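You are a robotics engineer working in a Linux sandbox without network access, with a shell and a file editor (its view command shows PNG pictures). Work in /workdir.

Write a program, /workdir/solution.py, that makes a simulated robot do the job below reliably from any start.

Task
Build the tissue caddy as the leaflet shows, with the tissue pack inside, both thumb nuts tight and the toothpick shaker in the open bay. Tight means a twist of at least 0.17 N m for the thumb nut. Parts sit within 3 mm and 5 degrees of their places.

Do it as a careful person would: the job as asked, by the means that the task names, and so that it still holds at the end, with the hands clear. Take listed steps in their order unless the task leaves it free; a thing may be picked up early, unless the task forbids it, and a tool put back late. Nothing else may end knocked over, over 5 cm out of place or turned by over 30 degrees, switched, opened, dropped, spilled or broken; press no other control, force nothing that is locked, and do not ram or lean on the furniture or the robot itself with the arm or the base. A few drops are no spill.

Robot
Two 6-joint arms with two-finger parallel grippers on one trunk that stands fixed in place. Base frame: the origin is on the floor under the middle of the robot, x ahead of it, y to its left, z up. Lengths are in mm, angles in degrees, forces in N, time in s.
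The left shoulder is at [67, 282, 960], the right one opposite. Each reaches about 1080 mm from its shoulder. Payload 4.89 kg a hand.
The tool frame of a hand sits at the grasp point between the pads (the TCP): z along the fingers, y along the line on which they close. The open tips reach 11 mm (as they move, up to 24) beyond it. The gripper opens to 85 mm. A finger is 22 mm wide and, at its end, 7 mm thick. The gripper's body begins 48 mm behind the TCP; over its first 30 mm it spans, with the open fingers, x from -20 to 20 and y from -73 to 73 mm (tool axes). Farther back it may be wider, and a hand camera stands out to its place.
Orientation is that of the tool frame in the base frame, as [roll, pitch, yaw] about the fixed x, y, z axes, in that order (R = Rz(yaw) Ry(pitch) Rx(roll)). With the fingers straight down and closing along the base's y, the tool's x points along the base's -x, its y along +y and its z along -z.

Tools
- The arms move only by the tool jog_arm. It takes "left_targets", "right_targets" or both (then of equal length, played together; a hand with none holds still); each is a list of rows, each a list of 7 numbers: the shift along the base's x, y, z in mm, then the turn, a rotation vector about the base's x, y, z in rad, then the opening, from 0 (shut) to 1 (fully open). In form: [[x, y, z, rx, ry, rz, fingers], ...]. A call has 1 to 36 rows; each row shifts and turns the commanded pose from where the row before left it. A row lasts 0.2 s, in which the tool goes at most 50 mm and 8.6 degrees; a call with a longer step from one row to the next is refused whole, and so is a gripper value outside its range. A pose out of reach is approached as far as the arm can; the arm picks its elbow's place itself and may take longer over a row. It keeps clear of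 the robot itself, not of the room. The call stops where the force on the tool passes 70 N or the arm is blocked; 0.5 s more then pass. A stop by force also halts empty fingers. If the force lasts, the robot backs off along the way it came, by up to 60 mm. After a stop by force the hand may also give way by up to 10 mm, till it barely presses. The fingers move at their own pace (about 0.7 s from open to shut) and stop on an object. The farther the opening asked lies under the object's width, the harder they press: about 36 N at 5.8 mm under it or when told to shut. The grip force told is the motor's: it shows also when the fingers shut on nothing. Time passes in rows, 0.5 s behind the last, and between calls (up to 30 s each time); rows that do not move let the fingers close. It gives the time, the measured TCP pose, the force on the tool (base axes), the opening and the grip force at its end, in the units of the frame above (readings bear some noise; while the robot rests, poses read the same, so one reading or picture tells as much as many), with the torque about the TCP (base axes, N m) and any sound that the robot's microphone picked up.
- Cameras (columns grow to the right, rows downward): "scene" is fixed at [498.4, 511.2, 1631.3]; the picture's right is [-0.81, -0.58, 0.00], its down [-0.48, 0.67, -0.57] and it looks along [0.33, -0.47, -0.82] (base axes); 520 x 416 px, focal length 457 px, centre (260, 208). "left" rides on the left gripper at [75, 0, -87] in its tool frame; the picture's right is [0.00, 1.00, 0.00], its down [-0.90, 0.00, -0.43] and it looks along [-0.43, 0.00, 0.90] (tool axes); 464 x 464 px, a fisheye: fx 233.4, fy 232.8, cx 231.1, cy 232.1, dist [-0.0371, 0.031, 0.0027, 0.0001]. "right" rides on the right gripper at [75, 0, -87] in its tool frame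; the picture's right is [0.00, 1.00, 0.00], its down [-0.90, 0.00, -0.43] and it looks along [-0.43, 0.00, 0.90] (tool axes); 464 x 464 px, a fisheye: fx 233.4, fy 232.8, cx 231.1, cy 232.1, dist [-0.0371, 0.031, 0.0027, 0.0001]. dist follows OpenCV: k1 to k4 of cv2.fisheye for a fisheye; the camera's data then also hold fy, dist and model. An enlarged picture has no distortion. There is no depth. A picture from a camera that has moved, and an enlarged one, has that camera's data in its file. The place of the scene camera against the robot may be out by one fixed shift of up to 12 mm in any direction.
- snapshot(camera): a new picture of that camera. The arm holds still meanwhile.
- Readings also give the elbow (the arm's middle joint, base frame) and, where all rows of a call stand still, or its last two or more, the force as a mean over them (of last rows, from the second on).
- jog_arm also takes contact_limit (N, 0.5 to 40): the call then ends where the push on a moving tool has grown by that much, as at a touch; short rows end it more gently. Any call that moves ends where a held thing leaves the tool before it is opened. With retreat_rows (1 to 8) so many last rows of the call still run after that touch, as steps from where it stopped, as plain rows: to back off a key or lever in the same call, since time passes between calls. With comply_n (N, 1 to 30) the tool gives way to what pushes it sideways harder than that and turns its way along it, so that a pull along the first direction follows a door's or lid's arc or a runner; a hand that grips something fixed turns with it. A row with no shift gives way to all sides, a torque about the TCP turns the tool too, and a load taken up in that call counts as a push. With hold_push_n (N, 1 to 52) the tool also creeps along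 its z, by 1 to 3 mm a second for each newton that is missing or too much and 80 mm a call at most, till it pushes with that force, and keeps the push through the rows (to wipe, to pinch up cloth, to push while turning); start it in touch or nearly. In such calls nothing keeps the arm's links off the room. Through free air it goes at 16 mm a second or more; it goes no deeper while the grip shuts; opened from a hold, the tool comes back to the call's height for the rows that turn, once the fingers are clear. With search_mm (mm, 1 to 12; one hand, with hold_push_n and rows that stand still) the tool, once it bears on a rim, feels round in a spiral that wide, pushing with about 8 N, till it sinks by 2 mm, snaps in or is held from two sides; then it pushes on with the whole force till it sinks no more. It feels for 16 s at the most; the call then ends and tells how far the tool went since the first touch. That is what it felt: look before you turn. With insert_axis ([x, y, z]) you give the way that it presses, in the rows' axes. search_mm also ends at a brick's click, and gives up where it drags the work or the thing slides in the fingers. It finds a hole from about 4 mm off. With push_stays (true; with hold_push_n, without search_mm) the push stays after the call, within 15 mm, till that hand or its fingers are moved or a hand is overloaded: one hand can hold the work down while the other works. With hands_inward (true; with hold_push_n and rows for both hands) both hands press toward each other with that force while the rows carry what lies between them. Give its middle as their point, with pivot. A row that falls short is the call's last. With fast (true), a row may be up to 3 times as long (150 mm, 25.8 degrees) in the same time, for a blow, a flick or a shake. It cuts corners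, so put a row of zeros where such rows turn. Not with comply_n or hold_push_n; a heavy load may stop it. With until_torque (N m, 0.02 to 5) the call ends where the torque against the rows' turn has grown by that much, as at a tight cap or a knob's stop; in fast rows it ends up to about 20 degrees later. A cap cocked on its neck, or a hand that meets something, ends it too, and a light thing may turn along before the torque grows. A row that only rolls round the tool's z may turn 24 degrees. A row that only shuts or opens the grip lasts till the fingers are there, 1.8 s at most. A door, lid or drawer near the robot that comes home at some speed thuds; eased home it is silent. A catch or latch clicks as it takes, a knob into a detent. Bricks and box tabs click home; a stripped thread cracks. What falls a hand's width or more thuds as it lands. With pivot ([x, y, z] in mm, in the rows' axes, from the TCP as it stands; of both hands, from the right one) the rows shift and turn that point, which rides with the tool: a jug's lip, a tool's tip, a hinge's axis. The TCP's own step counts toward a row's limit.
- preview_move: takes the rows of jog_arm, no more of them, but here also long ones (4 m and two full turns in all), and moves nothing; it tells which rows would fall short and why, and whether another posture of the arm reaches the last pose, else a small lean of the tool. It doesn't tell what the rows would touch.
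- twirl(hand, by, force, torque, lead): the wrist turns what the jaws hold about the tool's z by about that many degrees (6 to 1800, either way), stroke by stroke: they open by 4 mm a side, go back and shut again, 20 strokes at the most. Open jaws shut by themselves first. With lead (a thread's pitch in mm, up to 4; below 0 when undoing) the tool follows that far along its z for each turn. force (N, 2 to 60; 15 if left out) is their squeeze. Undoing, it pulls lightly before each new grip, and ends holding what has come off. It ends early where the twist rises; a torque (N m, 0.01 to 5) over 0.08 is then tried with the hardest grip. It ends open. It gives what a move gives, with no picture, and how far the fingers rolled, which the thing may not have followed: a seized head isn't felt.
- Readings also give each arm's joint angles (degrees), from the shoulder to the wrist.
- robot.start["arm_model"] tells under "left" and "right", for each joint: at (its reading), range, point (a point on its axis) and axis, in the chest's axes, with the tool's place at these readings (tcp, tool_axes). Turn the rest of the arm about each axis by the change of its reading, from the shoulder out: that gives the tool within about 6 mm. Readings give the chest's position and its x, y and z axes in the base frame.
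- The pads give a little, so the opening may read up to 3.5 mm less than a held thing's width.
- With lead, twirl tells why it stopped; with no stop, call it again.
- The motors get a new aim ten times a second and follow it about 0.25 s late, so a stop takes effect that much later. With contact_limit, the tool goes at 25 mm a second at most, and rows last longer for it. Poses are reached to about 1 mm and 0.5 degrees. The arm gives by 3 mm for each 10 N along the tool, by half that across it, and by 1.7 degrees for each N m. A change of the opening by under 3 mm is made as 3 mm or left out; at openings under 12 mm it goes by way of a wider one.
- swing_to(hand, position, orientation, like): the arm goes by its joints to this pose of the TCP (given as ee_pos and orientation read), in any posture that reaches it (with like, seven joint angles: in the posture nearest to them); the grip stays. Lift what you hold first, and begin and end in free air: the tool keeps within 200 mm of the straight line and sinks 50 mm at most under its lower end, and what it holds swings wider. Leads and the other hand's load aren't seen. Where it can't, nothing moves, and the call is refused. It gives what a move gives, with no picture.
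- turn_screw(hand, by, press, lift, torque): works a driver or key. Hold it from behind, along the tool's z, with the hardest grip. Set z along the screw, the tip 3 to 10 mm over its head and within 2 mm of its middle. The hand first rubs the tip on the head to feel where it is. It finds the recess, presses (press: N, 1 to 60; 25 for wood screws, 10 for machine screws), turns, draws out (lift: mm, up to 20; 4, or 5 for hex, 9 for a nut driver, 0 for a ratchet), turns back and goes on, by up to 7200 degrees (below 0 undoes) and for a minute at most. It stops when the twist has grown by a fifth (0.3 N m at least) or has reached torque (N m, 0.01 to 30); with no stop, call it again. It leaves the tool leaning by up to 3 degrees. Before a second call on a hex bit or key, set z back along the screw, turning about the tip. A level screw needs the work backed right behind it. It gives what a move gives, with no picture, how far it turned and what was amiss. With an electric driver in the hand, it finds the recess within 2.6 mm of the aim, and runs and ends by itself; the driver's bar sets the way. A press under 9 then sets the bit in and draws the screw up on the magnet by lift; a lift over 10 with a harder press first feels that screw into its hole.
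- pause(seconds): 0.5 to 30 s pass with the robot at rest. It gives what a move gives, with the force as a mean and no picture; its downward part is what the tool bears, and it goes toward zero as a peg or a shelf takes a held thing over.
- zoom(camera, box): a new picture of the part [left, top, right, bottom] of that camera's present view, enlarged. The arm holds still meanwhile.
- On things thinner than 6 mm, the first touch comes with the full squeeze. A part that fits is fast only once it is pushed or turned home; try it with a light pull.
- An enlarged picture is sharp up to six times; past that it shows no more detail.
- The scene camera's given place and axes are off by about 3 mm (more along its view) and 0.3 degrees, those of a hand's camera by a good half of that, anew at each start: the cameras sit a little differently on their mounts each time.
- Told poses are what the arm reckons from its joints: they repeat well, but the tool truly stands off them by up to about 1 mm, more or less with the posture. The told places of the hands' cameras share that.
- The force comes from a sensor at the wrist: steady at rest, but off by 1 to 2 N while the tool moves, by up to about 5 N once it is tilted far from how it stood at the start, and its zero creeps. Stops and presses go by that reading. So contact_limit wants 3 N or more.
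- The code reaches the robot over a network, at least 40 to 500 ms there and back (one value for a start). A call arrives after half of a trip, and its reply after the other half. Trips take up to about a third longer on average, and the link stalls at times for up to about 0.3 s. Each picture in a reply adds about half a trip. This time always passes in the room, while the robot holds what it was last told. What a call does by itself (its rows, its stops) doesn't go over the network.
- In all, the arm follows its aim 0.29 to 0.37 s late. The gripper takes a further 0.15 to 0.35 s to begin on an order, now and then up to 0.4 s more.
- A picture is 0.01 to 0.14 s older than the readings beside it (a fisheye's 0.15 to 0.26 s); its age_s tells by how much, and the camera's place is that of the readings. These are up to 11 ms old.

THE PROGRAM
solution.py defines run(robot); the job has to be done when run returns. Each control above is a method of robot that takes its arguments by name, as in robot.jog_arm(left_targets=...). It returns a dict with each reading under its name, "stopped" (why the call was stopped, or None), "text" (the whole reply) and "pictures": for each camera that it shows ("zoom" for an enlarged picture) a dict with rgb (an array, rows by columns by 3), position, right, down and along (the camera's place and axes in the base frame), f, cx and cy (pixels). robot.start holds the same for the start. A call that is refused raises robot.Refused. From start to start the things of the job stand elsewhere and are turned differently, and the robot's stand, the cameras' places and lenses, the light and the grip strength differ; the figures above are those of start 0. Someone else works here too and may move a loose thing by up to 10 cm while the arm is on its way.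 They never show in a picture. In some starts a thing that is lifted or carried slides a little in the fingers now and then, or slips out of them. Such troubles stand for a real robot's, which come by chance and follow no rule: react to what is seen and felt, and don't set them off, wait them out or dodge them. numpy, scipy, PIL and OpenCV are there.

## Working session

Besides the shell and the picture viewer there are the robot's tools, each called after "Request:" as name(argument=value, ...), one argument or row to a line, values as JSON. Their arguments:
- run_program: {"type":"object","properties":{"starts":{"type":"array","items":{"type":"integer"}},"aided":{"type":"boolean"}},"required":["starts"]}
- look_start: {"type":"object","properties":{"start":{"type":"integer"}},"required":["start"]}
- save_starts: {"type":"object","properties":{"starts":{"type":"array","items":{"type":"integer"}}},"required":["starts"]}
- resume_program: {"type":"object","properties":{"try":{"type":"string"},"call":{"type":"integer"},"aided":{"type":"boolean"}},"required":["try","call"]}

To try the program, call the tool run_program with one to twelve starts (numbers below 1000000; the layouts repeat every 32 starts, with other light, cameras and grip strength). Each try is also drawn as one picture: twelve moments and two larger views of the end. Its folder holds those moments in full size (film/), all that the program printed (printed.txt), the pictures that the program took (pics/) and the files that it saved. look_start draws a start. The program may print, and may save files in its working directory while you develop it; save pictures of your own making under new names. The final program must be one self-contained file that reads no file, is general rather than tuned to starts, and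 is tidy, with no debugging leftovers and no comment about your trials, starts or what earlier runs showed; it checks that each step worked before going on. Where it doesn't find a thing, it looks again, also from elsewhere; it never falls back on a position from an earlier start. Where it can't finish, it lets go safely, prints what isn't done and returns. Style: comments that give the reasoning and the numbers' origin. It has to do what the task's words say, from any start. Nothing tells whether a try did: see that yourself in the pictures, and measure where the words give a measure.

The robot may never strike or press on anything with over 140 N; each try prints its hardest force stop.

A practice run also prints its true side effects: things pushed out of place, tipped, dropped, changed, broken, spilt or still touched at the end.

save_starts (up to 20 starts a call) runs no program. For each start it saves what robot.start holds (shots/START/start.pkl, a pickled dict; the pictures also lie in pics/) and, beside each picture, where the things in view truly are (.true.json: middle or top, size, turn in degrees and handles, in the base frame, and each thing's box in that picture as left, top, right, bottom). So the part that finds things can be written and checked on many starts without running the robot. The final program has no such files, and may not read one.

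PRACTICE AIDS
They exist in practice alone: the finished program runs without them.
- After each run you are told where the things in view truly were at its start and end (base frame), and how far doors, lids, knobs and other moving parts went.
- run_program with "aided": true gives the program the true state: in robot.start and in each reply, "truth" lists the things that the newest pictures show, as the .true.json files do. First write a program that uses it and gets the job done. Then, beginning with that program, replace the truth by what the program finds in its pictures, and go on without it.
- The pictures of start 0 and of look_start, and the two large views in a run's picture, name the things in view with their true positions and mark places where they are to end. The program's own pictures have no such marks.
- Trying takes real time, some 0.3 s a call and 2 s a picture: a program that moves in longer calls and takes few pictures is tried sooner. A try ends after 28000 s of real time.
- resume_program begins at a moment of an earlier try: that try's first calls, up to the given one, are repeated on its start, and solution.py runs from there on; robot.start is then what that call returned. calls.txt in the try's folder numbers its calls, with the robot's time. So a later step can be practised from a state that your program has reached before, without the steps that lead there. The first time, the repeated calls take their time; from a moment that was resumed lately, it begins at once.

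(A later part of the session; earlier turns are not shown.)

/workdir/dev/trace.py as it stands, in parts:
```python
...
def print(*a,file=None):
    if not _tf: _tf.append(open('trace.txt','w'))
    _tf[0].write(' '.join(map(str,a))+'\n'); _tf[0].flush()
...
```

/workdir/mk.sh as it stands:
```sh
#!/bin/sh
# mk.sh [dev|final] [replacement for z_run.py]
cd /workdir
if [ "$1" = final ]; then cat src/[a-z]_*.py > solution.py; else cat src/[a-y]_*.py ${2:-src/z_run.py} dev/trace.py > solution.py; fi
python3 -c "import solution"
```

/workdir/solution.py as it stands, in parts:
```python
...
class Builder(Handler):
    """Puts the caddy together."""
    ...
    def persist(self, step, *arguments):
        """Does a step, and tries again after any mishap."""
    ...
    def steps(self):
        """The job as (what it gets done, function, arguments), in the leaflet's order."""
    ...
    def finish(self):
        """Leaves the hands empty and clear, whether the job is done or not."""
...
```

```bash
cd /workdir && cat src/f_handling.py
```

```text
# --------------------------------------------------------------------------------------------
# Picking things up, setting them down and sliding the frame
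# --------------------------------------------------------------------------------------------

LEANS = (0, -10, 10, -20, 20, -30, 30, -38, 38)  # a leaning hand reaches farther than an upright one
DROP = 3.0  # a thing that is tipped over is let go this high over its new rest


@dataclasses.dataclass(eq=False)
class Grasp:
    """A way to hold a thing."""

    pose: np.ndarray  # the tool's, on the thing
    width: float  # between the pads
    opening: float  # of the jaws that come for it
    cost: float


def usual_grasps(thing, leans=LEANS):
    """Grasps from over a thing's top, leaned about the closing line with the pads no lower for it.

    Best are an upright hand and a deep grip."""
    return [Grasp(hand_pose(np.add(point, Z * 11 * abs(math.sin(math.radians(lean)))), yaw) @ turn(Y * lean)
                  @ shift(z=-tip_reach(thing.width)), thing.width, thing.opening, abs(lean) + point[2] / 2)
            for point, yaw in thing.grips for lean in leans]


def pinches(thing, ups, closing, leans):
    """Grasps across a fallen thing that keep the pads' corners off the table, with either of ups up."""
    width, grasps = np.ptp(thing.shape.span(closing)), []
    for lean in leans * int(width < 75):
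        approach = -carry(turn(closing * lean), ups[0])
        # The tips go a little past the middle, but 50 mm deep at the most: there the fingers' links close in.
        depth = min(8, thing.shape.span(approach)[0] - thing.shape.middle @ approach + 50)
        tips = thing.shape.middle + depth * approach + Z * 2 * (thing.shape is NUT)
        # So that even a nut is held well enough, it may drop the last 3 mm into its new rest.
        for up, gap in zip(ups, (1.6, 1.6 - DROP)):
            corner = tips @ up - 11 * np.linalg.norm(np.cross(approach, up))
            tips = tips + up * max(0, thing.shape.span(up)[0] + gap - corner)
        for across in (closing, -closing):
            pose = shift(*(tips - tip_reach(width) * approach))
            pose[:3, :3] = np.column_stack([np.cross(across, approach), across, approach])
            grasps.append(Grasp(pose, width, min(width + 16, 85), abs(lean)))
    return grasps


def level_directions(thing):
    """The directions that are level in a fallen thing's rest, and square to its sides."""
    if thing.round:
        return [heading(yaw) for yaw in range(0, 360, 30)] if thing.up[2] == -1 else [unit(np.cross(thing.up, Z))]
    return [axis for axis in (X, Y, Z) if not axis @ thing.up]


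def carrying_grasps(thing):
    """Grasps to move a thing just as it lies."""
    if thing.fallen:
        grasps = [grasp for closing in level_directions(thing)
                  for grasp in pinches(thing, [thing.up], closing, LEANS)]
    else:
        grasps = usual_grasps(thing)
    # With the pads a little to one side, the hand also gets at a nut that lies against something.
    return grasps + [Grasp(grasp.pose @ shift(x=side), grasp.width, grasp.opening, grasp.cost + 40)
                     for grasp in grasps for side in (-5, 5) if thing.shape is NUT]


def next_ups(thing):
    """The ways up that lead a fallen thing toward upright, each by a quarter turn at the most."""
    if thing.up[2] > -0.9 and np.ptp(thing.shape.span(unit(np.cross(thing.up, Z)))) < 75:
        return [Z]
    return level_directions(thing) if thing.round else [X, -X]


def passing_grasps(panel):
    """Grasps by the edges of a flat panel that leave the middle of its top edge to the other hand."""
    ways = [(X, Z * -17)] + [(Z, X * x) for x in (52, -52) if abs(x) < panel.shape.span(X)[1]]
    return [dataclasses.replace(grasp, pose=shift(*aside) @ grasp.pose) for closing, aside in ways
            for grasp in pinches(panel, [panel.up], closing, (0,)) if grasp.pose[:3, 0] @ aside > 0]


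def squared(thing, arm):
    """A gripped thing's pose once the pads have turned its sides flat against them."""
    closing, pivot = arm.pose[:3, 1], carry(arm.pose, Z * 14)
    side = closing @ thing.pose[:3, :3] * [1, 1, 0] if thing.round else arm.grasp.pose[:3, 1]
    side = thing.pose[:3, :3] @ side
    return shift(*pivot) @ aligning(side, closing) @ shift(*-pivot) @ thing.pose


def laid_at(thing, spot):
    """Poses for a thing on a spot: turned much as it is now, or any way if it has fallen."""
    yaws = range(0, 360, 30) if thing.fallen and thing.up[2] > -1 else (0, -30, 30)
    return [laid(thing.shape, turn(Z * yaw) @ thing.pose, thing.up, spot) for yaw in yaws]


def footprint(points):
    """Points round the outline of a thing's shadow on the table, 12 mm apart at the most."""
    ring = cv2.approxPolyDP(cv2.convexHull(np.float32(points[:, :2])), 1.0, True)[:, 0]
    return np.concatenate([np.linspace(a, b, math.ceil(np.linalg.norm(b - a) / 12), endpoint=False)
                           for a, b in zip(ring, np.roll(ring, 1, 0))])


def cheapest_ways(tolls, home):
    """The cost from one cell of a grid to each other, and a function that gives the cells on the way."""
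    cells, links = np.arange(tolls.size).reshape(tolls.shape), []
    for step in np.ndindex(3, 3, 3):
        here = cells[1:-1, 1:-1, 1:-1].ravel()
        there = np.roll(cells, np.subtract(step, 1), (0, 1, 2))[1:-1, 1:-1, 1:-1].ravel()
        free = np.isfinite(tolls.flat[there]) & (here != there)
        links.append((tolls.flat[there[free]] * math.dist(step, (1, 1, 1)), here[free], there[free]))
    prices, heres, theres = map(np.concatenate, zip(*links))
    costs, before = dijkstra(csr_matrix((prices, (heres, theres)), (tolls.size,) * 2), indices=home,
                             return_predecessors=True)

    def way_to(cell):
        return [cell] if cell == home else way_to(before[cell]) + [cell]

    return costs.reshape(tolls.shape), way_to


class Handler(Bench):
    """Moves things about."""

    def room_for_hand(self, pose, opening, *skipped):
        """The hand's gap to the things; below 0 also where it comes within 1.5 mm of the table."""
        hand = gripper(opening)
        if over_table(hand, pose) < 1.5 or over_table(hand, pose @ shift(z=-15)) < 10:
            return -1.0
        return clearance(hand, pose, self.solids(*skipped))

    def choose_grasp(self, thing, grasps, goals, release=None, ignored=None, start=None, arms=None):
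        """The best (arm, grasp, goal) that works where the thing is and at one of its goals, or None.

        A goal is a list of the poses that the thing passes through."""
        start, options = thing.pose if start is None else start, []
        for arm in arms or self.arms:
            for grasp in grasps:
                here = start @ grasp.pose
                if not (arm.reaches(here, 12) and arm.reaches(shift(z=70) @ here)):
                    continue
                for goal in goals:
                    poses = [pose @ grasp.pose for pose in goal]
                    if arm.reaches(poses[-1]) and all(arm.reaches(shift(z=70) @ pose) for pose in poses):
                        rolls = [arm.posture(pose)[1] for pose in [here] + poses]
                        if np.abs(np.diff(rolls[1:])).max(initial=0) < 90:
                            # An easy wrist and the nearer arm are better.
                            cost = grasp.cost + np.abs(rolls).max() / 15 - arm.side * here[1, 3] / 25
                            options.append((cost, arm, grasp, goal))
        best, least = None, np.inf
        for cost, arm, grasp, goal in sorted(options, key=lambda option: option[0]):
            if cost >= least:
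                break
            stages = [(start, grasp.opening), (goal[-1], release or grasp.opening)]
            stages += [(pose, grasp.width) for pose in goal[:-1:2]]
            room, contents = 30, self.carried(thing)
            if thing is self.frame:
                own = [(thing.shape, np.eye(4))] + [(part.shape, part.local) for part in contents]
                room = 4 + clearance(gripper(grasp.opening), grasp.pose, own)
            for pose, opening in stages:
                if room > 1:
                    room = min(room, self.room_for_hand(pose @ grasp.pose, opening, thing, ignored, *contents))
            cost += 3 * max(0, 10 - room)
            if room > 1 and cost < least:
                best, least = (arm, grasp, goal), cost
        return best

    def grip(self, thing, choose):
        """Closes a hand on a thing where choose() says; gives (arm, goal), or None without a grasp."""
        for attempt in range(4):
            choice = choose()
            if not choice:
                return None
            arm, grasp, goal = choice
            self.doubted.add(thing)
            self.park(self.other(arm))
            before, arm.grasp, arm.opening = thing.pose, grasp, grasp.opening
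            self.travel(arm, before @ grasp.pose @ shift(z=-100))
            if not self.look_at(thing, arm) and self.hidden_share(thing, arm.pose) < 0.6:
                self.doubted.add(thing.carrier)
                raise Trouble(f"the {thing.name} isn't where it was")
            if distance(before, thing.pose) > 10 or angle_between(before[:3, 0], thing.pose[:3, 0]) > 6:
                continue
            pose = thing.pose @ grasp.pose
            arm.expect(arm.move(pose @ shift(z=-45), rest=1))
            if not arm.move(pose, speed=5, contact_limit=5):
                arm.set_opening(grasp.width - 7)  # which gives the full squeeze
                # The jaws have centred it, and somebody may have moved it as they came.
                face = NUT_FACE if thing in self.nuts else None
                if arm.holds() and (thing.fallen or self.look_at(thing, arm, face, ON_LEVEL) or attempt > 1):
                    if distance(thing.pose @ grasp.pose, arm.pose) < 6:
                        thing.origin, thing.seat = thing.pose, None
                        thing.put_at(thing.pose if thing is self.frame else squared(thing, arm), arm)
                        return arm, goal
            arm.set_opening(grasp.opening)
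            arm.move(arm.pose @ shift(z=-100))
        raise Trouble(f"the {thing.name} can't be gripped")

    def lift(self, arm):
        """Slowly and straight up, so that the thing takes nothing along."""
        arm.expect(arm.move(shift(z=24) @ arm.pose, speed=8))

    def release(self, arm, thing, opening, carrier=None):
        thing.put_at(thing.pose, carrier)
        arm.set_opening(opening)
        arm.expect(arm.move(shift(z=30) @ arm.pose, speed=15))

    def lower(self, arm, depth, limit=4, pace=3):
        """Goes straight down till something is touched; gives how far the tool went."""
        height, count = arm.pose[2, 3], math.ceil(depth / pace)
        arm.jog([np.r_[0, 0, -depth / count, 0, 0, 0]] * count, contact_limit=limit)
        if self.carried(arm) and not arm.holds():
            raise Trouble(f"the {arm.name} hand lost what it held")
        return height - arm.pose[2, 3]

    def free_spots(self, thing, keep_clear=()):
        """Places on the table where a thing has room around it and both hands can't miss it."""
        solids = self.solids(thing) + list(keep_clear)
        others = np.concatenate([carry(pose, shape.skin)[:, :2] for shape, pose in solids])
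        radius, spots = np.linalg.norm((thing.points() - thing.middle)[:, :2], axis=1).max(), []
        across = np.clip(self.ends + [radius + 60, -radius - 25], -480, 480)  # a hand can't lean toward the wall
        for spot in table_grid((self.edge + radius + 25, 860), across, TABLE, 20).reshape(-1, 3):
            room = np.linalg.norm(others - spot[:2], axis=1).min() - radius
            inside = any(shape.gap(pose, spot + Z * 14) < 0 for shape, pose in solids)
            if room > 25 and not inside and max(arm.posture(hand_pose(spot + Z * 100))[0] for arm in self.arms) > 40:
                spots.append((np.linalg.norm(spot[:2] - thing.pose[:2, 3]) + 8 * max(0, 60 - room), spot))
        return [spot for _, spot in sorted(spots, key=lambda pair: pair[0])]

    def set_down(self, arm, thing, goal):
        """Lowers a held thing that is near its goal onto the table, and sees where it has come to rest."""
        arm.expect(arm.move(shift(z=SLIDE + 4) @ goal @ inv(thing.local), speed=20))
        self.lower(arm, SLIDE + 7)
        self.release(arm, thing, arm.grasp.opening)
        thing.put_at(goal)
        arm.expect(arm.move(arm.drawn_in(arm.pose @ shift(z=-60))))
        self.find_again(thing)

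    def carry_to(self, arm, thing, goal):
        """Takes a held thing to its goal: straight where the way is free, else over the other things."""
        self.park(self.other(arm))
        end = shift(z=SLIDE + 4) @ goal @ inv(thing.local)
        if not all(clearance(thing.shape, pose @ thing.local, self.solids(thing)) > 12
                   and self.room_for_hand(pose, arm.width, thing) > 12 for pose in arm.between(arm.pose, end, 15, 8)):
            self.travel(arm, end)
        self.set_down(arm, thing, goal)

    def put_away(self, arm, thing):
        """Frees a hand: what it holds goes to the nearest free place that it can get to."""
        for spot in self.free_spots(thing):
            for goal in laid_at(thing, spot):
                pose = shift(z=DROP) @ goal @ inv(thing.local)
                if (arm.reaches(pose) and arm.reaches(shift(z=70) @ pose)
                        and self.room_for_hand(pose, arm.grasp.opening, thing) > 5):
                    return self.carry_to(arm, thing, goal)
        raise Trouble(f"there is no place to put the {thing.name} down")

    def set_aside(self, thing, keep_clear=(), suits=lambda pose: True):
        """Moves a thing to a free, handy place on the table."""
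        def choose():
            grasps = [grasp for grasp in carrying_grasps(thing)
                      if self.room_for_hand(thing.pose @ grasp.pose, grasp.opening, thing) > 1
                      and any(arm.reaches(thing.pose @ grasp.pose, 12) for arm in self.arms)]
            choices = (self.choose_grasp(thing, grasps, [[goal] for goal in laid_at(thing, spot) if suits(goal)])
                       for spot in self.free_spots(thing, keep_clear)[::3])
            return next(filter(None, choices), None)

        held = self.grip(thing, choose)
        if not held:
            raise Trouble(f"there is no way to move the {thing.name}")
        arm, (goal,) = held
        self.lift(arm)
        self.carry_to(arm, thing, goal)

    def choose_tipping(self, thing, start):
        """An (arm, grasp, goal) that tips a fallen thing over on the spot, one rest nearer to upright.

        The hand takes it leaning one way and lets go leaning the other way. It can lean by 53
        degrees with its camera on top, and by 37 with the camera underneath."""
        for up in next_ups(thing) * int(over_table(thing.shape, start) < 1):
            angle, closing = angle_between(thing.up, up), unit(np.cross(thing.up, up))
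            grasps = pinches(thing, [thing.up, up], closing, (0.41 * angle, 0.59 * angle))
            goal = shift(z=DROP) @ laid(thing.shape, start, up, carry(start, thing.shape.middle))
            if choice := self.choose_grasp(thing, grasps, [[goal]], start=start):
                return choice
        return None

    def stand_up(self, thing):
        """Tips a fallen thing till it is upright, first moving it if it has no room for that."""
        for _ in range(6):
            if not thing.fallen:
                return
            if held := self.grip(thing, lambda: self.choose_tipping(thing, thing.pose)):
                arm, (goal,) = held
                self.lift(arm)
                self.set_down(arm, thing, shift(z=-DROP) @ goal)
            else:
                self.set_aside(thing, suits=lambda pose: self.choose_tipping(thing, pose))
        raise Trouble(f"the {thing.name} can't be set upright")

    def plan_passing(self, panel, goals):
        """Ways to hand a flat panel over: (giver, its grasp, the panel's pose, the taker's choice).

        The hands meet over a free place, each leaning by 45 degrees toward the other."""
        plans, spots = [], sorted(self.free_spots(panel), key=lambda spot: abs(spot[1]))[:40:4]
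        for giver in self.arms:
            top, face = unit(Z - Y * giver.side), unit(Z + Y * giver.side) * panel.up[1]
            turned = np.eye(4)
            turned[:3, :3] = np.column_stack([np.cross(face, top), face, top])
            for pinch in passing_grasps(panel):
                hand = [(gripper(pinch.opening), pinch.pose)]
                grasps = [grasp for grasp in usual_grasps(panel) if clearance(gripper(30), grasp.pose, hand) > 5]
                for meeting in (shift(*spot + Z * 200) @ turned for spot in spots):
                    if giver.reaches(meeting @ pinch.pose, 30) and (choice := self.choose_grasp(
                            panel, grasps, goals, panel.release, start=meeting, arms=[self.other(giver)])):
                        plans.append((giver, pinch, meeting, choice))
                        break
        return plans

    def hand_over(self, panel, goals):
        """Gets a flat panel into a grasp that suits one of its goals; gives (arm, goal) like grip.

        One hand can take it by its edges only, which is too weak a hold to turn it upright."""
        def choose(start):
            choices = (self.choose_grasp(panel, [pinch], [[meeting]], start=start, arms=[giver])
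                       for giver, pinch, meeting, _ in plans)
            return next(filter(None, choices), None)

        for _ in range(3):
            plans = self.plan_passing(panel, goals)
            if held := self.grip(panel, lambda: choose(panel.pose)):
                break
            self.set_aside(panel, suits=choose)
        else:
            raise Trouble(f"the {panel.name} can't be handed over")
        giver, (meeting,) = held
        taker, taker.grasp, goal = next(plan[3] for plan in plans if plan[2] is meeting)
        self.lift(giver)
        self.travel(giver, meeting @ inv(panel.local))
        pose, taker.opening = panel.pose @ taker.grasp.pose, 30
        self.travel(taker, pose @ shift(z=-70))
        if not taker.move(pose, speed=5, contact_limit=5):
            taker.set_opening(0)
            if taker.holds():
                panel.put_at(taker.pose @ inv(taker.grasp.pose), taker)
        holder, empty = panel.carrier, self.other(panel.carrier)
        empty.set_opening(empty.grasp.opening)
        empty.expect(empty.move(empty.pose @ shift(z=-90), speed=15))
        self.park(empty)
        self.travel(holder, hand_pose(holder.pose[:3, 3], yaw_and_lean(holder.pose)[0]))
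        if holder is giver:
            raise Trouble(f"the {panel.name} wasn't taken over")
        return taker, goal

    def awkwardness(self, places, spare=16):
        """How far a hand must lean to work on a frame at these (x, y, yaw); inf beyond 20 degrees.

        The arm on the rack's side must reach the panels' seats, and the other one the rest."""
        first, worst = self.nearer_arm(self.rack.middle), 0
        seats = [(first, seat, True) for seats in PANEL_SEATS.values() for seat in seats]
        seats += [(self.other(first), seat, True) for seat in (PACK_SEAT, SHAKER_SEAT)]
        seats += [(self.other(first), shift(*at), False) for at in STUDS]
        turns = np.exp(1j * np.radians(places[..., 2]))
        for arm, seat, may_lean in seats:
            out = places[..., 0] + 1j * places[..., 1] + turns * complex(*seat[:2, 3]) - complex(*arm.base[:2])
            lack = np.abs(out) + spare - arm.upright_reach(TABLE + 170)  # a hand hovers that high
            gain = arm.hand * np.abs((out / np.abs(out) / turns / complex(*seat[:2, 0])).real) * may_lean
            worst = np.maximum(worst, np.degrees(lack / (gain + 1e-6)))
        return np.where(worst <= 20, worst, np.inf)

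    def plan_slide(self):
        """The easiest way for the frame to a place where it can be worked on.

        Gives its poses on the way and the loose things that stand in that way."""
        start, loose = self.frame.pose, [self.pack, self.shaker, *self.nuts]
        steps = np.stack(np.meshgrid(np.arange(-40, 6), np.arange(-22, 23), np.arange(-12, 13), indexing="ij"), -1)
        places = steps * (10, 10, 8) + level_place(start)
        home = np.flatnonzero(~steps.any(-1))[0]
        middles, turns = places[..., 0] + 1j * places[..., 1], np.exp(1j * np.radians(places[..., 2]))
        overhang = self.edge + 119 * np.abs(turns.real) + 54 * np.abs(turns.imag) - middles.real
        tolls, cramped, gaps = np.where(overhang > 20, np.inf, 1.0), 0, {}
        for thing in self.things():
            if self.frame not in (thing, thing.carrier) and thing.local is not None:
                gap = np.full(middles.shape, np.inf)
                for point in footprint(thing.points()):
                    local = (complex(*point) - middles) / turns
                    gap = np.minimum(gap, np.hypot(np.maximum(np.abs(local.real) - 119, 0),
                                                   np.maximum(np.abs(local.imag) - 54, 0)))
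                # 14 mm covers the errors of the survey and the frame's give in the jaws.
                gaps[thing] = gap - min(14, max(gap.flat[home] - 1, 0.1))
                tolls += np.where(gaps[thing] < 0, 2.5 if thing in loose else np.inf, np.maximum(0, 2 - gap / 15))
                cramped += np.where(gaps[thing] < 0, 3, np.maximum(0, 40 - gap) / 8)
        costs, way_to = cheapest_ways(tolls, home)
        costs += cramped + np.abs(steps[..., 2]) / 2 + 12 * np.sqrt(self.awkwardness(places))
        costs += np.where(overhang > -5, np.inf, np.maximum(0, overhang + 20) / 4)
        if np.isinf(costs.min()):
            raise Trouble("there is no way to bring the frame within reach")
        way = way_to(costs.argmin())
        poses = [place(x, y, TABLE, yaw) for x, y, yaw in places.reshape(-1, 3)[way]]
        return poses, [thing for thing in loose if thing in gaps and gaps[thing].flat[way].min() < 0]

    def bring_frame(self):
        """Slides the frame to where the hands reach all its seats from above.

        It is held by a post, or by a panel once those are in. Lifted so, it would swing down in
        the pads, so it stays on the table."""
        def choose():
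            poses, blocking = self.plan_slide()
            grasps = usual_grasps(self.frame) + [
                dataclasses.replace(grasp, pose=panel.local @ grasp.pose)
                for panel in self.panels if panel.carrier is self.frame for grasp in usual_grasps(panel)]
            for count in range(len(poses), 3 * (len(poses) > 3), -3):  # a part of the way is a gain, too
                if choice := not blocking and self.choose_grasp(self.frame, grasps, [poses[:count]]):
                    return choice
            return None

        enough = 0
        for _ in range(10):
            if self.awkwardness(level_place(self.frame.pose), 11) <= enough:  # a slide ends within 5 mm of its aim
                return
            poses, blocking = self.plan_slide()
            enough = self.awkwardness(level_place(poses[-1])) + 3
            if blocking:
                self.set_aside(blocking[0], [(FRAME, pose) for pose in poses])
            elif len(poses) < 2:
                return
            elif held := self.grip(self.frame, choose):
                arm, way = held
                arm.glide([pose @ inv(self.frame.local) for pose in way[1:]])
                self.release(arm, self.frame, arm.grasp.opening)
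                self.find_again(self.frame)
        raise Trouble("the frame can't be brought within reach")
```

```bash
cd /workdir && grep -h -A12 "^Error\|^Traceback" runs/03[0-7]*/trace.txt | grep "Error:" | sort | uniq -c; cat > src/z_run.py <<'EOF'
def run(robot):
    """Does the steps in their order, and stops at the first that can't be done."""
    builder = Builder(robot)
    for name, step, *arguments in builder.steps():
        try:
            builder.persist(step, *arguments)
        except Exception as trouble:  # whatever it was, the hands still have to let go safely
            print(f"Not done: {name} and all that follows it in the leaflet, because {trouble}.")
            break
    builder.finish()
EOF
./mk.sh final && python3 dev/lint.py && tail -15 solution.py && grep -n "truth\|open(\|pickle\|print(" solution.py; cp -r src tmp/src_v9
```

```text
unused run 1952
no doc gripper_shape 8
no doc __init__ 12
no doc __init__ 11
no doc __init__ 14
no doc __init__ 22
no doc misses 8
no doc choose 8
                    step(arm)
                except Trouble as trouble:
                    print(f"Not done: clearing the {arm.name} hand, because {trouble}.")


def run(robot):
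    """Does the steps in their order, and stops at the first that can't be done."""
    builder = Builder(robot)
    for name, step, *arguments in builder.steps():
        try:
            builder.persist(step, *arguments)
        except Exception as trouble:  # whatever it was, the hands still have to let go safely
            print(f"Not done: {name} and all that follows it in the leaflet, because {trouble}.")
            break
    builder.finish()
1318:def footprint(points):
1605:                for point in footprint(thing.points()):
1949:                    print(f"Not done: clearing the {arm.name} hand, because {trouble}.")
1959:            print(f"Not done: {name} and all that follows it in the leaflet, because {trouble}.")
```

Request:
run_program(
  starts=[22,23,24,25,26,27,28,29,30,31],
  aided=false,
)

```text
start 22: the program ran to its end; ended at 1255 s after 449 calls; force stops 0; side effects: none; picture: runs/045_start22/film.png
truly, at the start (base frame, mm): caddy frame middle [797.0, 25.0, 787.0], turned 15.0 degrees; cross panel middle [818.0, 180.0, 779.0], turned 2.0 degrees; cross panel middle [815.0, 276.0, 779.0], turned 2.0 degrees; cross panel middle [813.0, 340.0, 779.0], turned 2.0 degrees; long panel middle [812.0, 372.0, 779.0], turned 2.0 degrees; long panel middle [816.0, 244.0, 779.0], turned 2.0 degrees; short panel middle [817.0, 212.0, 779.0], turned 2.0 degrees; short panel middle [814.0, 308.0, 779.0], turned 2.0 degrees; tissue pack middle [770.0, -233.0, 765.0], turned -99.0 degrees; slotted lid middle [891.0, -236.0, 756.0], turned -95.0 degrees; toothpick shaker middle [770.0, -127.0, 783.0], turned -169.0 degrees; thumb nut middle [876.0, -96.0, 747.0], turned 79.0 degrees; thumb nut middle [946.0, -93.0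, 747.0], turned 177.0 degrees; lid rest middle [891.0, -236.0, 746.0], turned -95.0 degrees
truly, at the end (base frame, mm): caddy frame middle [750.0, 15.0, 787.0], turned 14.0 degrees; cross panel middle [852.0, 41.0, 787.0], turned -76.0 degrees; cross panel middle [648.0, -11.0, 787.0], turned -76.0 degrees; cross panel middle [794.0, 25.0, 787.0], turned -76.0 degrees; long panel middle [731.0, -31.0, 787.0], turned 14.0 degrees; long panel middle [711.0, 46.0, 787.0], turned 14.0 degrees; short panel middle [833.0, -6.0, 787.0], turned 14.0 degrees; short panel middle [814.0, 72.0, 787.0], turned 14.0 degrees; tissue pack middle [720.0, 7.0, 781.0], turned -166.0 degrees; slotted lid middle [721.0, 7.0, 822.0], turned -166.0 degrees; toothpick shaker middle [824.0, 33.0, 799.0], turned -154.0 degrees; thumb nut middle [784.0, 65.0, 833.0], turned -176.0 degrees; thumb nut middle [657.0, -49.0, 833.0], turned -176.0 degrees; panel stand middle [815.0, 276.0, 753.0], turned -88.0 degrees

start 23: the program ran to its end; ended at 1057 s after 394 calls; force stops 0; side effects: none; picture: runs/045_start23/film.png
truly, at the start (base frame, mm): caddy frame middle [887.0, -71.0, 787.0], turned 96.0 degrees; cross panel middle [873.0, 145.0, 779.0], turned 2.0 degrees; cross panel middle [870.0, 241.0, 779.0], turned 2.0 degrees; cross panel middle [868.0, 305.0, 779.0], turned 2.0 degrees; long panel middle [867.0, 337.0, 779.0], turned 2.0 degrees; long panel middle [871.0, 209.0, 779.0], turned 2.0 degrees; short panel middle [872.0, 177.0, 779.0], turned 2.0 degrees; short panel middle [869.0, 273.0, 779.0], turned 2.0 degrees; tissue pack middle [767.0, -293.0, 765.0], turned 42.0 degrees; slotted lid middle [989.0, -329.0, 756.0], turned -102.0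 degrees; toothpick shaker middle [761.0, 20.0, 783.0], turned 108.0 degrees; thumb nut middle [678.0, -23.0, 747.0], turned -136.0 degrees; thumb nut middle [680.0, 63.0, 747.0], turned -16.0 degrees; lid rest middle [989.0, -329.0, 746.0], turned -102.0 degrees
truly, at the end (base frame, mm): caddy frame middle [778.0, -22.0, 787.0], turned 71.0 degrees; cross panel middle [813.0, 77.0, 787.0], turned -19.0 degrees; cross panel middle [745.0, -122.0, 787.0], turned -19.0 degrees; cross panel middle [794.0, 20.0, 787.0], turned -19.0 degrees; long panel middle [807.0, -64.0, 787.0], turned -109.0 degrees; long panel middle [731.0, -38.0, 787.0], turned -109.0 degrees; short panel middle [841.0, 35.0, 787.0], turned 71.0 degrees; short panel middle [765.0, 62.0, 787.0], turned 71.0 degrees; tissue pack middle [768.0, -52.0, 781.0], turned 71.0 degrees; slotted lid middle [769.0, -52.0, 822.0], turned -109.0 degrees; toothpick shaker middle [803.0, 48.0, 799.0], turned -81.0 degrees; thumb nut middle [783.0, -135.0, 833.0], turned -15.0 degrees; thumb nut middle [755.0, 33.0, 833.0], turned 97.0 degrees

start 24: the program ran to its end; ended at 1107 s after 384 calls; force stops 0; side effects: none; picture: runs/045_start24/film.png
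truly, at the start (base frame, mm): caddy frame middle [873.0, -83.0, 787.0], turned -81.0 degrees; cross panel middle [843.0, 152.0, 779.0], turned 9.0 degrees; cross panel middle [828.0, 247.0, 779.0], turned 9.0 degrees; cross panel middle [819.0, 310.0, 779.0], turned 9.0 degrees; long panel middle [814.0, 342.0, 779.0], turned 9.0 degrees; long panel middle [833.0, 215.0, 779.0], turned 9.0 degrees; short panel middle [838.0, 184.0, 779.0], turned 9.0 degrees; short panel middle [823.0, 279.0, 779.0], turned 9.0 degrees; tissue pack middle [738.0, -361.0, 765.0], turned -6.0 degrees; slotted lid middle [882.0, -320.0, 756.0], turned -82.0 degrees; toothpick shaker middle [688.0, 11.0, 783.0], turned -133.0 degrees; thumb nut middle [714.0, -166.0, 747.0], turned -142.0 degrees; thumb nut middle [718.0, -227.0, 747.0], turned -149.0 degrees; panel stand middle [828.0, 247.0, 753.0], turned -81.0 degrees; lid rest middle [882.0, -320.0, 746.0], turned -82.0 degrees
truly, at the end (base frame, mm): caddy frame middle [768.0, -17.0, 787.0], turned -107.0 degrees; cross panel middle [756.0, -61.0, 787.0], turned -16.0 degrees; cross panel middle [799.0, 83.0, 787.0], turned -17.0 degrees; cross panel middle [739.0, -118.0, 787.0], turned -17.0 degrees; long panel middle [738.0, 22.0, 787.0], turned -107.0 degrees; long panel middle [815.0, -1.0, 787.0], turned -107.0 degrees; short panel middle [709.0, -77.0, 787.0], turned -107.0 degrees; short panel middle [785.0, -100.0, 787.0], turned -107.0 degrees; tissue pack middle [777.0, 12.0, 781.0], turned 74.0 degrees; slotted lid middle [777.0, 12.0, 822.0], turned 74.0 degrees; toothpick shaker middle [747.0, -90.0, 799.0], turned 174.0 degrees; thumb nut middle [760.0, 95.0, 833.0], turned -63.0 degrees; thumb nut middle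 [794.0, -72.0, 833.0], turned -145.0 degrees; panel stand middle [828.0, 247.0, 753.0], turned -81.0 degrees; lid rest middle [882.0, -320.0, 746.0], turned -82.0 degrees

start 25: the program ran to its end; ended at 1106 s after 378 calls; force stops 0; side effects: none; picture: runs/045_start25/film.png
truly, at the start (base frame, mm): caddy frame middle [811.0, -7.0, 787.0], turned 177.0 degrees; cross panel middle [775.0, 198.0, 779.0], turned 1.0 degrees; cross panel middle [773.0, 294.0, 779.0], turned 1.0 degrees; cross panel middle [771.0, 358.0, 779.0], turned 1.0 degrees; long panel middle [770.0, 390.0, 779.0], turned 1.0 degrees; long panel middle [773.0, 262.0, 779.0], turned 1.0 degrees; short panel middle [774.0, 230.0, 779.0], turned 1.0 degrees; short panel middle [772.0, 326.0, 779.0], turned 1.0 degrees; tissue pack middle [700.0, -236.0, 765.0], turned 146.0 degrees; slotted lid middle [924.0, -247.0, 756.0], turned -112.0 degrees; toothpick shaker middle [609.0, 55.0, 783.0], turned -14.0 degrees; thumb nut middle [894.0, 153.0, 747.0], turned 163.0 degrees; thumb nut middle [670.0, -107.0, 747.0], turned 48.0 degrees; panel stand middle [773.0, 294.0, 753.0], turned -89.0 degrees
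truly, at the end (base frame, mm): caddy frame middle [759.0, 10.0, 787.0], turned 107.0 degrees; cross panel middle [791.0, -90.0, 787.0], turned 17.0 degrees; cross panel middle [747.0, 53.0, 787.0], turned 17.0 degrees; cross panel middle [728.0, 110.0, 787.0], turned 17.0 degrees; long panel middle [730.0, -31.0, 787.0], turned -73.0 degrees; long panel middle [806.0, -7.0, 787.0], turned -73.0 degrees; short panel middle [776.0, 94.0, 787.0], turned -73.0 degrees; short panel middle [699.0, 69.0, 787.0], turned -73.0 degrees; tissue pack middle [767.0, -20.0, 781.0], turned -73.0 degrees; slotted lid middle [769.0, -19.0, 822.0], turned -73.0 degrees; toothpick shaker middle [738.0, 80.0, 799.0], turned -91.0 degrees; thumb nut middle [708.0, 41.0, 833.0], turned -117.0 degrees; thumb nut middle [828.0, -79.0, 833.0], turned 110.0 degrees; panel stand middle [773.0, 293.0, 753.0], turned -89.0 degrees

start 26: the program ran to its end; ended at 1164 s after 419 calls; force stops 0; side effects: none; picture: runs/045_start26/film.png
truly, at the start (base frame, mm): caddy frame middle [880.0, -4.0, 787.0], turned -96.0 degrees; cross panel middle [825.0, 242.0, 779.0], turned -28.0 degrees; cross panel middle [871.0, 326.0, 779.0], turned -28.0 degrees; cross panel middle [901.0, 383.0, 779.0], turned -28.0 degrees; long panel middle [916.0, 411.0, 779.0], turned -28.0 degrees; long panel middle [855.0, 298.0, 779.0], turned -28.0 degrees; short panel middle [840.0, 270.0, 779.0], turned -28.0 degrees; short panel middle [886.0, 354.0, 779.0], turned -28.0 degrees; tissue pack middle [716.0, -169.0, 765.0], turned -82.0 degrees; slotted lid middle [846.0, -253.0, 756.0], turned -84.0 degrees; toothpick shaker middle [656.0, 189.0, 783.0], turned -14.0 degrees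; thumb nut middle [725.0, -18.0, 747.0], turned -28.0 degrees; thumb nut middle [714.0, 121.0, 747.0], turned 15.0 degrees; lid rest middle [846.0, -253.0, 746.0], turned -84.0 degrees; panel stand middle [871.0, 326.0, 753.0], turned -118.0 degrees
truly, at the end (base frame, mm): caddy frame middle [782.0, 45.0, 787.0], turned -88.0 degrees; cross panel middle [785.0, -59.0, 787.0], turned 2.0 degrees; cross panel middle [779.0, 150.0, 787.0], turned 2.0 degrees; cross panel middle [784.0, 0.0, 787.0], turned 2.0 degrees; long panel middle [741.0, 74.0, 787.0], turned -88.0 degrees; long panel middle [821.0, 76.0, 787.0], turned -88.0 degrees; short panel middle [744.0, -32.0, 787.0], turned -88.0 degrees; short panel middle [824.0, -28.0, 787.0], turned -88.0 degrees; tissue pack middle [781.0, 75.0, 781.0], turned -88.0 degrees; slotted lid middle [781.0, 76.0, 822.0], turned 92.0 degrees; toothpick shaker middle [784.0, -30.0, 799.0], turned -31.0 degrees; thumb nut middle [823.0, 1.0, 833.0], turned 81.0 degrees; thumb nut middle [739.0, 149.0, 833.0], turned 150.0 degrees; panel stand middle [870.0, 325.0, 753.0], turned -118.0 degrees; lid rest middle [847.0, -253.0, 746.0], turned -84.0 degrees

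start 27: the program ran to its end; ended at 1028 s after 384 calls; force stops 0; side effects: none; picture: runs/045_start27/film.png
truly, at the start (base frame, mm): caddy frame middle [801.0, -122.0, 787.0], turned 9.0 degrees; cross panel middle [894.0, 107.0, 779.0], turned -15.0 degrees; cross panel middle [918.0, 200.0, 779.0], turned -15.0 degrees; cross panel middle [934.0, 262.0, 779.0], turned -15.0 degrees; long panel middle [942.0, 293.0, 779.0], turned -15.0 degrees; long panel middle [910.0, 169.0, 779.0], turned -15.0 degrees; short panel middle [902.0, 138.0, 779.0], turned -15.0 degrees; short panel middle [926.0, 231.0, 779.0], turned -15.0 degrees; tissue pack middle [725.0, -364.0, 765.0], turned -165.0 degrees; slotted lid middle [882.0, -316.0, 756.0], turned -95.0 degrees; toothpick shaker middle [798.0, 284.0, 783.0], turned -66.0 degrees; thumb nut middle [969.0, -66.0, 747.0], turned -157.0 degrees; thumb nut middle [855.0, 51.0, 747.0], turned -13.0 degrees; panel stand middle [918.0, 200.0, 753.0], turned -105.0 degrees
truly, at the end (base frame, mm): caddy frame middle [744.0, -71.0, 787.0], turned 48.0 degrees; cross panel middle [775.0, -39.0, 787.0], turned -42.0 degrees; cross panel middle [674.0, -149.0, 787.0], turned -42.0 degrees; cross panel middle [816.0, 6.0, 787.0], turned -43.0 degrees; long panel middle [754.0, -121.0, 787.0], turned 48.0 degrees; long panel middle [694.0, -66.0, 787.0], turned 48.0 degrees; short panel middle [825.0, -43.0, 787.0], turned 48.0 degrees; short panel middle [765.0, 10.0, 787.0], turned 48.0 degrees; tissue pack middle [724.0, -94.0, 781.0], turned -132.0 degrees; slotted lid middle [725.0, -94.0, 822.0], turned -132.0 degrees; toothpick shaker middle [796.0, -16.0, 799.0], turned -17.0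 degrees; thumb nut middle [703.0, -176.0, 833.0], turned -59.0 degrees; thumb nut middle [745.0, -11.0, 833.0], turned 75.0 degrees

start 28: the program ran to its end; ended at 1262 s after 459 calls; force stops 0; side effects: none; picture: runs/045_start28/film.png
truly, at the start (base frame, mm): caddy frame middle [930.0, -23.0, 787.0], turned 98.0 degrees; cross panel middle [809.0, 146.0, 779.0], turned -13.0 degrees; cross panel middle [831.0, 240.0, 779.0], turned -13.0 degrees; cross panel middle [845.0, 302.0, 779.0], turned -13.0 degrees; long panel middle [852.0, 333.0, 779.0], turned -13.0 degrees; long panel middle [824.0, 209.0, 779.0], turned -13.0 degrees; short panel middle [816.0, 177.0, 779.0], turned -13.0 degrees; short panel middle [838.0, 271.0, 779.0], turned -13.0 degrees; tissue pack middle [826.0, -259.0, 765.0], turned 55.0 degrees; slotted lid middle [953.0, -299.0, 756.0], turned -88.0 degrees; toothpick shaker middle [812.0, -89.0, 783.0], turned -153.0 degrees; thumb nut middle [782.0, -17.0, 747.0], turned -145.0 degrees; thumb nut middle [742.0, 42.0, 747.0], turned 94.0 degrees; black tray middle [315.0, 880.0, 755.0], turned 0.0 degrees; lid rest middle [953.0, -299.0, 746.0], turned -88.0 degrees
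truly, at the end (base frame, mm): caddy frame middle [771.0, -19.0, 787.0], turned 82.0 degrees; cross panel middle [778.0, 25.0, 787.0], turned -8.0 degrees; cross panel middle [756.0, -123.0, 787.0], turned -8.0 degrees; cross panel middle [786.0, 85.0, 787.0], turned -8.0 degrees; long panel middle [727.0, -44.0, 787.0], turned -98.0 degrees; short panel middle [821.0, 49.0, 787.0], turned -98.0 degrees; short panel middle [742.0, 62.0, 787.0], turned -98.0 degrees; tissue pack middle [768.0, -50.0, 781.0], turned 82.0 degrees; slotted lid middle [767.0, -49.0, 822.0], turned 82.0 degrees; toothpick shaker middle [782.0, 55.0, 799.0], turned -32.0 degrees; thumb nut middle [737.0, 31.0, 833.0], turned -73.0 degrees; thumb nut middle [796.0, -129.0, 833.0], turned -164.0 degrees; panel stand middle [830.0, 238.0, 753.0], turned -103.0 degrees

start 29: the program ran to its end; ended at 1108 s after 423 calls; force stops 0; side effects: none; picture: runs/045_start29/film.png
truly, at the start (base frame, mm): caddy frame middle [744.0, -116.0, 787.0], turned 11.0 degrees; cross panel middle [921.0, 102.0, 779.0], turned 3.0 degrees; cross panel middle [917.0, 198.0, 779.0], turned 3.0 degrees; cross panel middle [914.0, 262.0, 779.0], turned 3.0 degrees; long panel middle [913.0, 294.0, 779.0], turned 3.0 degrees; long panel middle [918.0, 166.0, 779.0], turned 3.0 degrees; short panel middle [920.0, 134.0, 779.0], turned 3.0 degrees; short panel middle [916.0, 230.0, 779.0], turned 3.0 degrees; tissue pack middle [738.0, -315.0, 765.0], turned -100.0 degrees; slotted lid middle [905.0, -356.0, 756.0], turned -91.0 degrees; toothpick shaker middle [717.0, 145.0, 783.0], turned -122.0 degrees; thumb nut middle [765.0, 70.0, 747.0], turned 155.0 degrees; thumb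 nut middle [642.0, -245.0, 747.0], turned -43.0 degrees; panel stand middle [917.0, 198.0, 753.0], turned -87.0 degrees
truly, at the end (base frame, mm): caddy frame middle [725.0, -99.0, 787.0], turned 57.0 degrees; cross panel middle [669.0, -188.0, 787.0], turned -32.0 degrees; cross panel middle [749.0, -61.0, 787.0], turned -33.0 degrees; cross panel middle [782.0, -11.0, 787.0], turned -32.0 degrees; long panel middle [675.0, -104.0, 787.0], turned 57.0 degrees; long panel middle [743.0, -147.0, 787.0], turned 57.0 degrees; short panel middle [799.0, -58.0, 787.0], turned 57.0 degrees; short panel middle [732.0, -15.0, 787.0], turned 58.0 degrees; tissue pack middle [709.0, -125.0, 781.0], turned -122.0 degrees; slotted lid middle [710.0, -125.0, 822.0], turned 58.0 degrees; toothpick shaker middle [765.0, -36.0, 799.0], turned 16.0 degrees; thumb nut middle [716.0, -40.0, 833.0], turned -120.0 degrees; thumb nut middle [702.0, -210.0, 833.0], turned 52.0 degrees

start 30: the program ran to its end; ended at 1390 s after 421 calls; force stops 0; side effects: none; picture: runs/045_start30/film.png
truly, at the start (base frame, mm): caddy frame middle [877.0, -23.0, 787.0], turned -92.0 degrees; cross panel middle [728.0, 176.0, 779.0], turned -28.0 degrees; cross panel middle [773.0, 261.0, 779.0], turned -28.0 degrees; cross panel middle [803.0, 317.0, 779.0], turned -28.0 degrees; long panel middle [818.0, 346.0, 779.0], turned -28.0 degrees; long panel middle [758.0, 232.0, 779.0], turned -28.0 degrees; short panel middle [743.0, 204.0, 779.0], turned -28.0 degrees; short panel middle [788.0, 289.0, 779.0], turned -28.0 degrees; tissue pack middle [744.0, -296.0, 765.0], turned 167.0 degrees; slotted lid middle [889.0, -294.0, 756.0], turned -89.0 degrees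; toothpick shaker middle [753.0, -68.0, 783.0], turned 8.0 degrees; thumb nut middle [1009.0, 175.0, 747.0], turned -91.0 degrees; thumb nut middle [971.0, -111.0, 747.0], turned -90.0 degrees; panel stand middle [773.0, 261.0, 753.0], turned -118.0 degrees
truly, at the end (base frame, mm): caddy frame middle [776.0, -23.0, 787.0], turned -114.0 degrees; cross panel middle [733.0, -120.0, 787.0], turned -24.0 degrees; cross panel middle [819.0, 73.0, 787.0], turned -24.0 degrees; cross panel middle [758.0, -65.0, 787.0], turned -24.0 degrees; long panel middle [752.0, 20.0, 787.0], turned 66.0 degrees; long panel middle [825.0, -12.0, 787.0], turned 66.0 degrees; short panel middle [781.0, -108.0, 787.0], turned -114.0 degrees; short panel middle [709.0, -75.0, 787.0], turned -114.0 degrees; tissue pack middle [788.0, 3.0, 781.0], turned -114.0 degrees; slotted lid middle [788.0, 4.0, 822.0], turned 66.0 degrees; toothpick shaker middle [744.0, -92.0, 799.0], turned -100.0 degrees; thumb nut middle [782.0, 89.0, 833.0], turned -20.0 degrees; thumb nut middle [793.0, -81.0, 833.0], turned 13.0 degrees; panel stand middle [774.0, 262.0, 753.0], turned -118.0 degrees

start 31: the program ran to its end; ended at 1299 s after 415 calls; force stops 0; side effects: none; picture: runs/045_start31/film.png
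truly, at the start (base frame, mm): caddy frame middle [864.0, -64.0, 787.0], turned -103.0 degrees; cross panel middle [908.0, 118.0, 779.0], turned -11.0 degrees; cross panel middle [925.0, 213.0, 779.0], turned -11.0 degrees; cross panel middle [937.0, 275.0, 779.0], turned -11.0 degrees; long panel middle [943.0, 307.0, 779.0], turned -11.0 degrees; long panel middle [920.0, 181.0, 779.0], turned -11.0 degrees; short panel middle [914.0, 150.0, 779.0], turned -11.0 degrees; short panel middle [931.0, 244.0, 779.0], turned -11.0 degrees; tissue pack middle [732.0, -321.0, 765.0], turned -99.0 degrees; slotted lid middle [931.0, -338.0, 756.0], turned -64.0 degrees; toothpick shaker middle [996.0, -118.0, 783.0], turned -7.0 degrees; thumb nut middle [711.0, -71.0, 747.0], turned -43.0 degrees; thumb nut middle [1010.0, -60.0, 747.0], turned 162.0 degrees; lid rest middle [931.0, -338.0, 746.0], turned -64.0 degrees; panel stand middle [925.0, 213.0, 753.0], turned -101.0 degrees
truly, at the end (base frame, mm): caddy frame middle [777.0, 58.0, 787.0], turned -71.0 degrees; cross panel middle [792.0, 16.0, 787.0], turned 19.0 degrees; cross panel middle [742.0, 157.0, 787.0], turned 19.0 degrees; cross panel middle [812.0, -40.0, 787.0], turned 19.0 degrees; long panel middle [729.0, 74.0, 787.0], turned -71.0 degrees; long panel middle [805.0, 100.0, 787.0], turned -71.0 degrees; short panel middle [764.0, -25.0, 787.0], turned -71.0 degrees; short panel middle [839.0, 1.0, 787.0], turned -71.0 degrees; tissue pack middle [768.0, 87.0, 781.0], turned -72.0 degrees; slotted lid middle [767.0, 87.0, 822.0], turned -70.0 degrees; toothpick shaker middle [801.0, -11.0, 799.0], turned 58.0 degrees; thumb nut middle [704.0, 144.0, 833.0], turned 61.0 degrees; thumb nut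 middle [829.0, 29.0, 833.0], turned -90.0 degrees
```

```bash
cd /workdir && ls runs/045_start22; cat dev/endstat.py; for d in runs/045_*; do echo "== $d printed: $(wc -c < $d/printed.txt)"; cat $d/printed.txt | head -5; done; head -c 1200 runs/045_start22/calls.txt; grep -n "twirl" runs/045_start22/calls.txt | cut -c1-300
```

```text
calls.txt
film
film.png
pics
printed.txt
solution.py
import pickle,sys,glob,numpy as np,math
np.set_printoptions(suppress=True)
# last true place of each part in the frame's axes
for b in sys.argv[1:]:
  for d in sorted(glob.glob(f'/workdir/runs/{b}_start*')):
    try: R=pickle.load(open(d+'/replies.pkl','rb'))
    except Exception as e: print(d,e); continue
    last={}
    for i,(n,r) in enumerate(R):
        T=r.get('truth') or []
        f=[t for t in T if t['name']=='caddy frame']
        if not f: continue
        f=f[0]; a=math.radians(f['yaw'])
        for p in T:
            if p['name'] in('tissue pack','toothpick shaker'):
                dd=np.array(p['centre'])-f['centre']
                u=dd[0]*math.cos(a)+dd[1]*math.sin(a); v=-dd[0]*math.sin(a)+dd[1]*math.cos(a)
                last.setdefault(p['name'],[]).append((u-(-30 if 'pack' in p['name'] else 75),v,p['centre'][2]))
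    print(d[-12:],*[f"{k[-6:]} {np.mean(v[-(12 if 'pack' in k else 3):],0).round(1)}" for k,v in sorted(last.items())])
== runs/045_start22 printed: 0
== runs/045_start23 printed: 0
== runs/045_start24 printed: 0
== runs/045_start25 printed: 0
== runs/045_start26 printed: 0
== runs/045_start27 printed: 0
== runs/045_start28 printed: 0
== runs/045_start29 printed: 0
== runs/045_start30 printed: 0
== runs/045_start31 printed: 0
1 2.2 s jog_arm
2 5.0 s jog_arm
3 5.1 s zoom
4 7.8 s jog_arm
5 10.8 s jog_arm
6 10.9 s zoom
7 17.8 s jog_arm
8 17.9 s zoom
9 22.0 s jog_arm
10 22.1 s zoom
11 24.6 s jog_arm
12 24.7 s zoom
13 28.8 s jog_arm
14 28.9 s zoom
15 33.7 s jog_arm
16 38.1 s jog_arm
17 38.2 s zoom
18 42.2 s jog_arm
19 42.4 s zoom
20 44.8 s jog_arm
21 45.0 s zoom
22 49.0 s jog_arm
23 49.2 s zoom
24 53.3 s jog_arm
25 53.4 s zoom
26 55.5 s jog_arm
27 55.6 s zoom
28 59.4 s jog_arm
29 59.5 s zoom
30 61.1 s jog_arm
31 63.9 s jog_arm
32 65.6 s jog_arm
33 65.8 s zoom
34 68.3 s jog_arm
35 70.1 s jog_arm
36 71.3 s jog_arm
37 75.8 s jog_arm
38 75.9 s zoom
39 80.7 s jog_arm
40 80.9 s zoom
41 84.4 s jog_arm
42 88.2 s jog_arm
43 88.3 s zoom
44 92.4 s jog_arm
45 92.5 s zoom
46 95.0 s jog_arm
47 95.1 s zoom
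48 99.2 s jog_arm
49 99.3 s zoom
50 104.0 s jog_arm
51 108.3 s jog_arm
52 108.5 s zoom
53 112.5 s jog_arm
54 112.6 s zoom
55 115.1 s jog_arm
56 115.2 s zoom
57 119.3 s jog_arm
58 119.4 s zoom
59 123.3 s jog_arm
60 123.4 s zoom
61 125.0 s jog_arm
62 127.9 s jog_arm
63 129.5 s jog_arm
64 129.6 s zoom
65 131.4 s jog_arm
66 136.2 s jog_arm
67 139.6 s jog_arm
68 139.8 s zoom
69 140.0 s zoom
70 143.0 s jog_arm
71 145.1 s jog_a393:393 912.8 s twirl
396:396 978.9 s twirl
399:399 1006.8 s twirl
422:422 1120.9 s twirl
425:425 1203.1 s twirl
```

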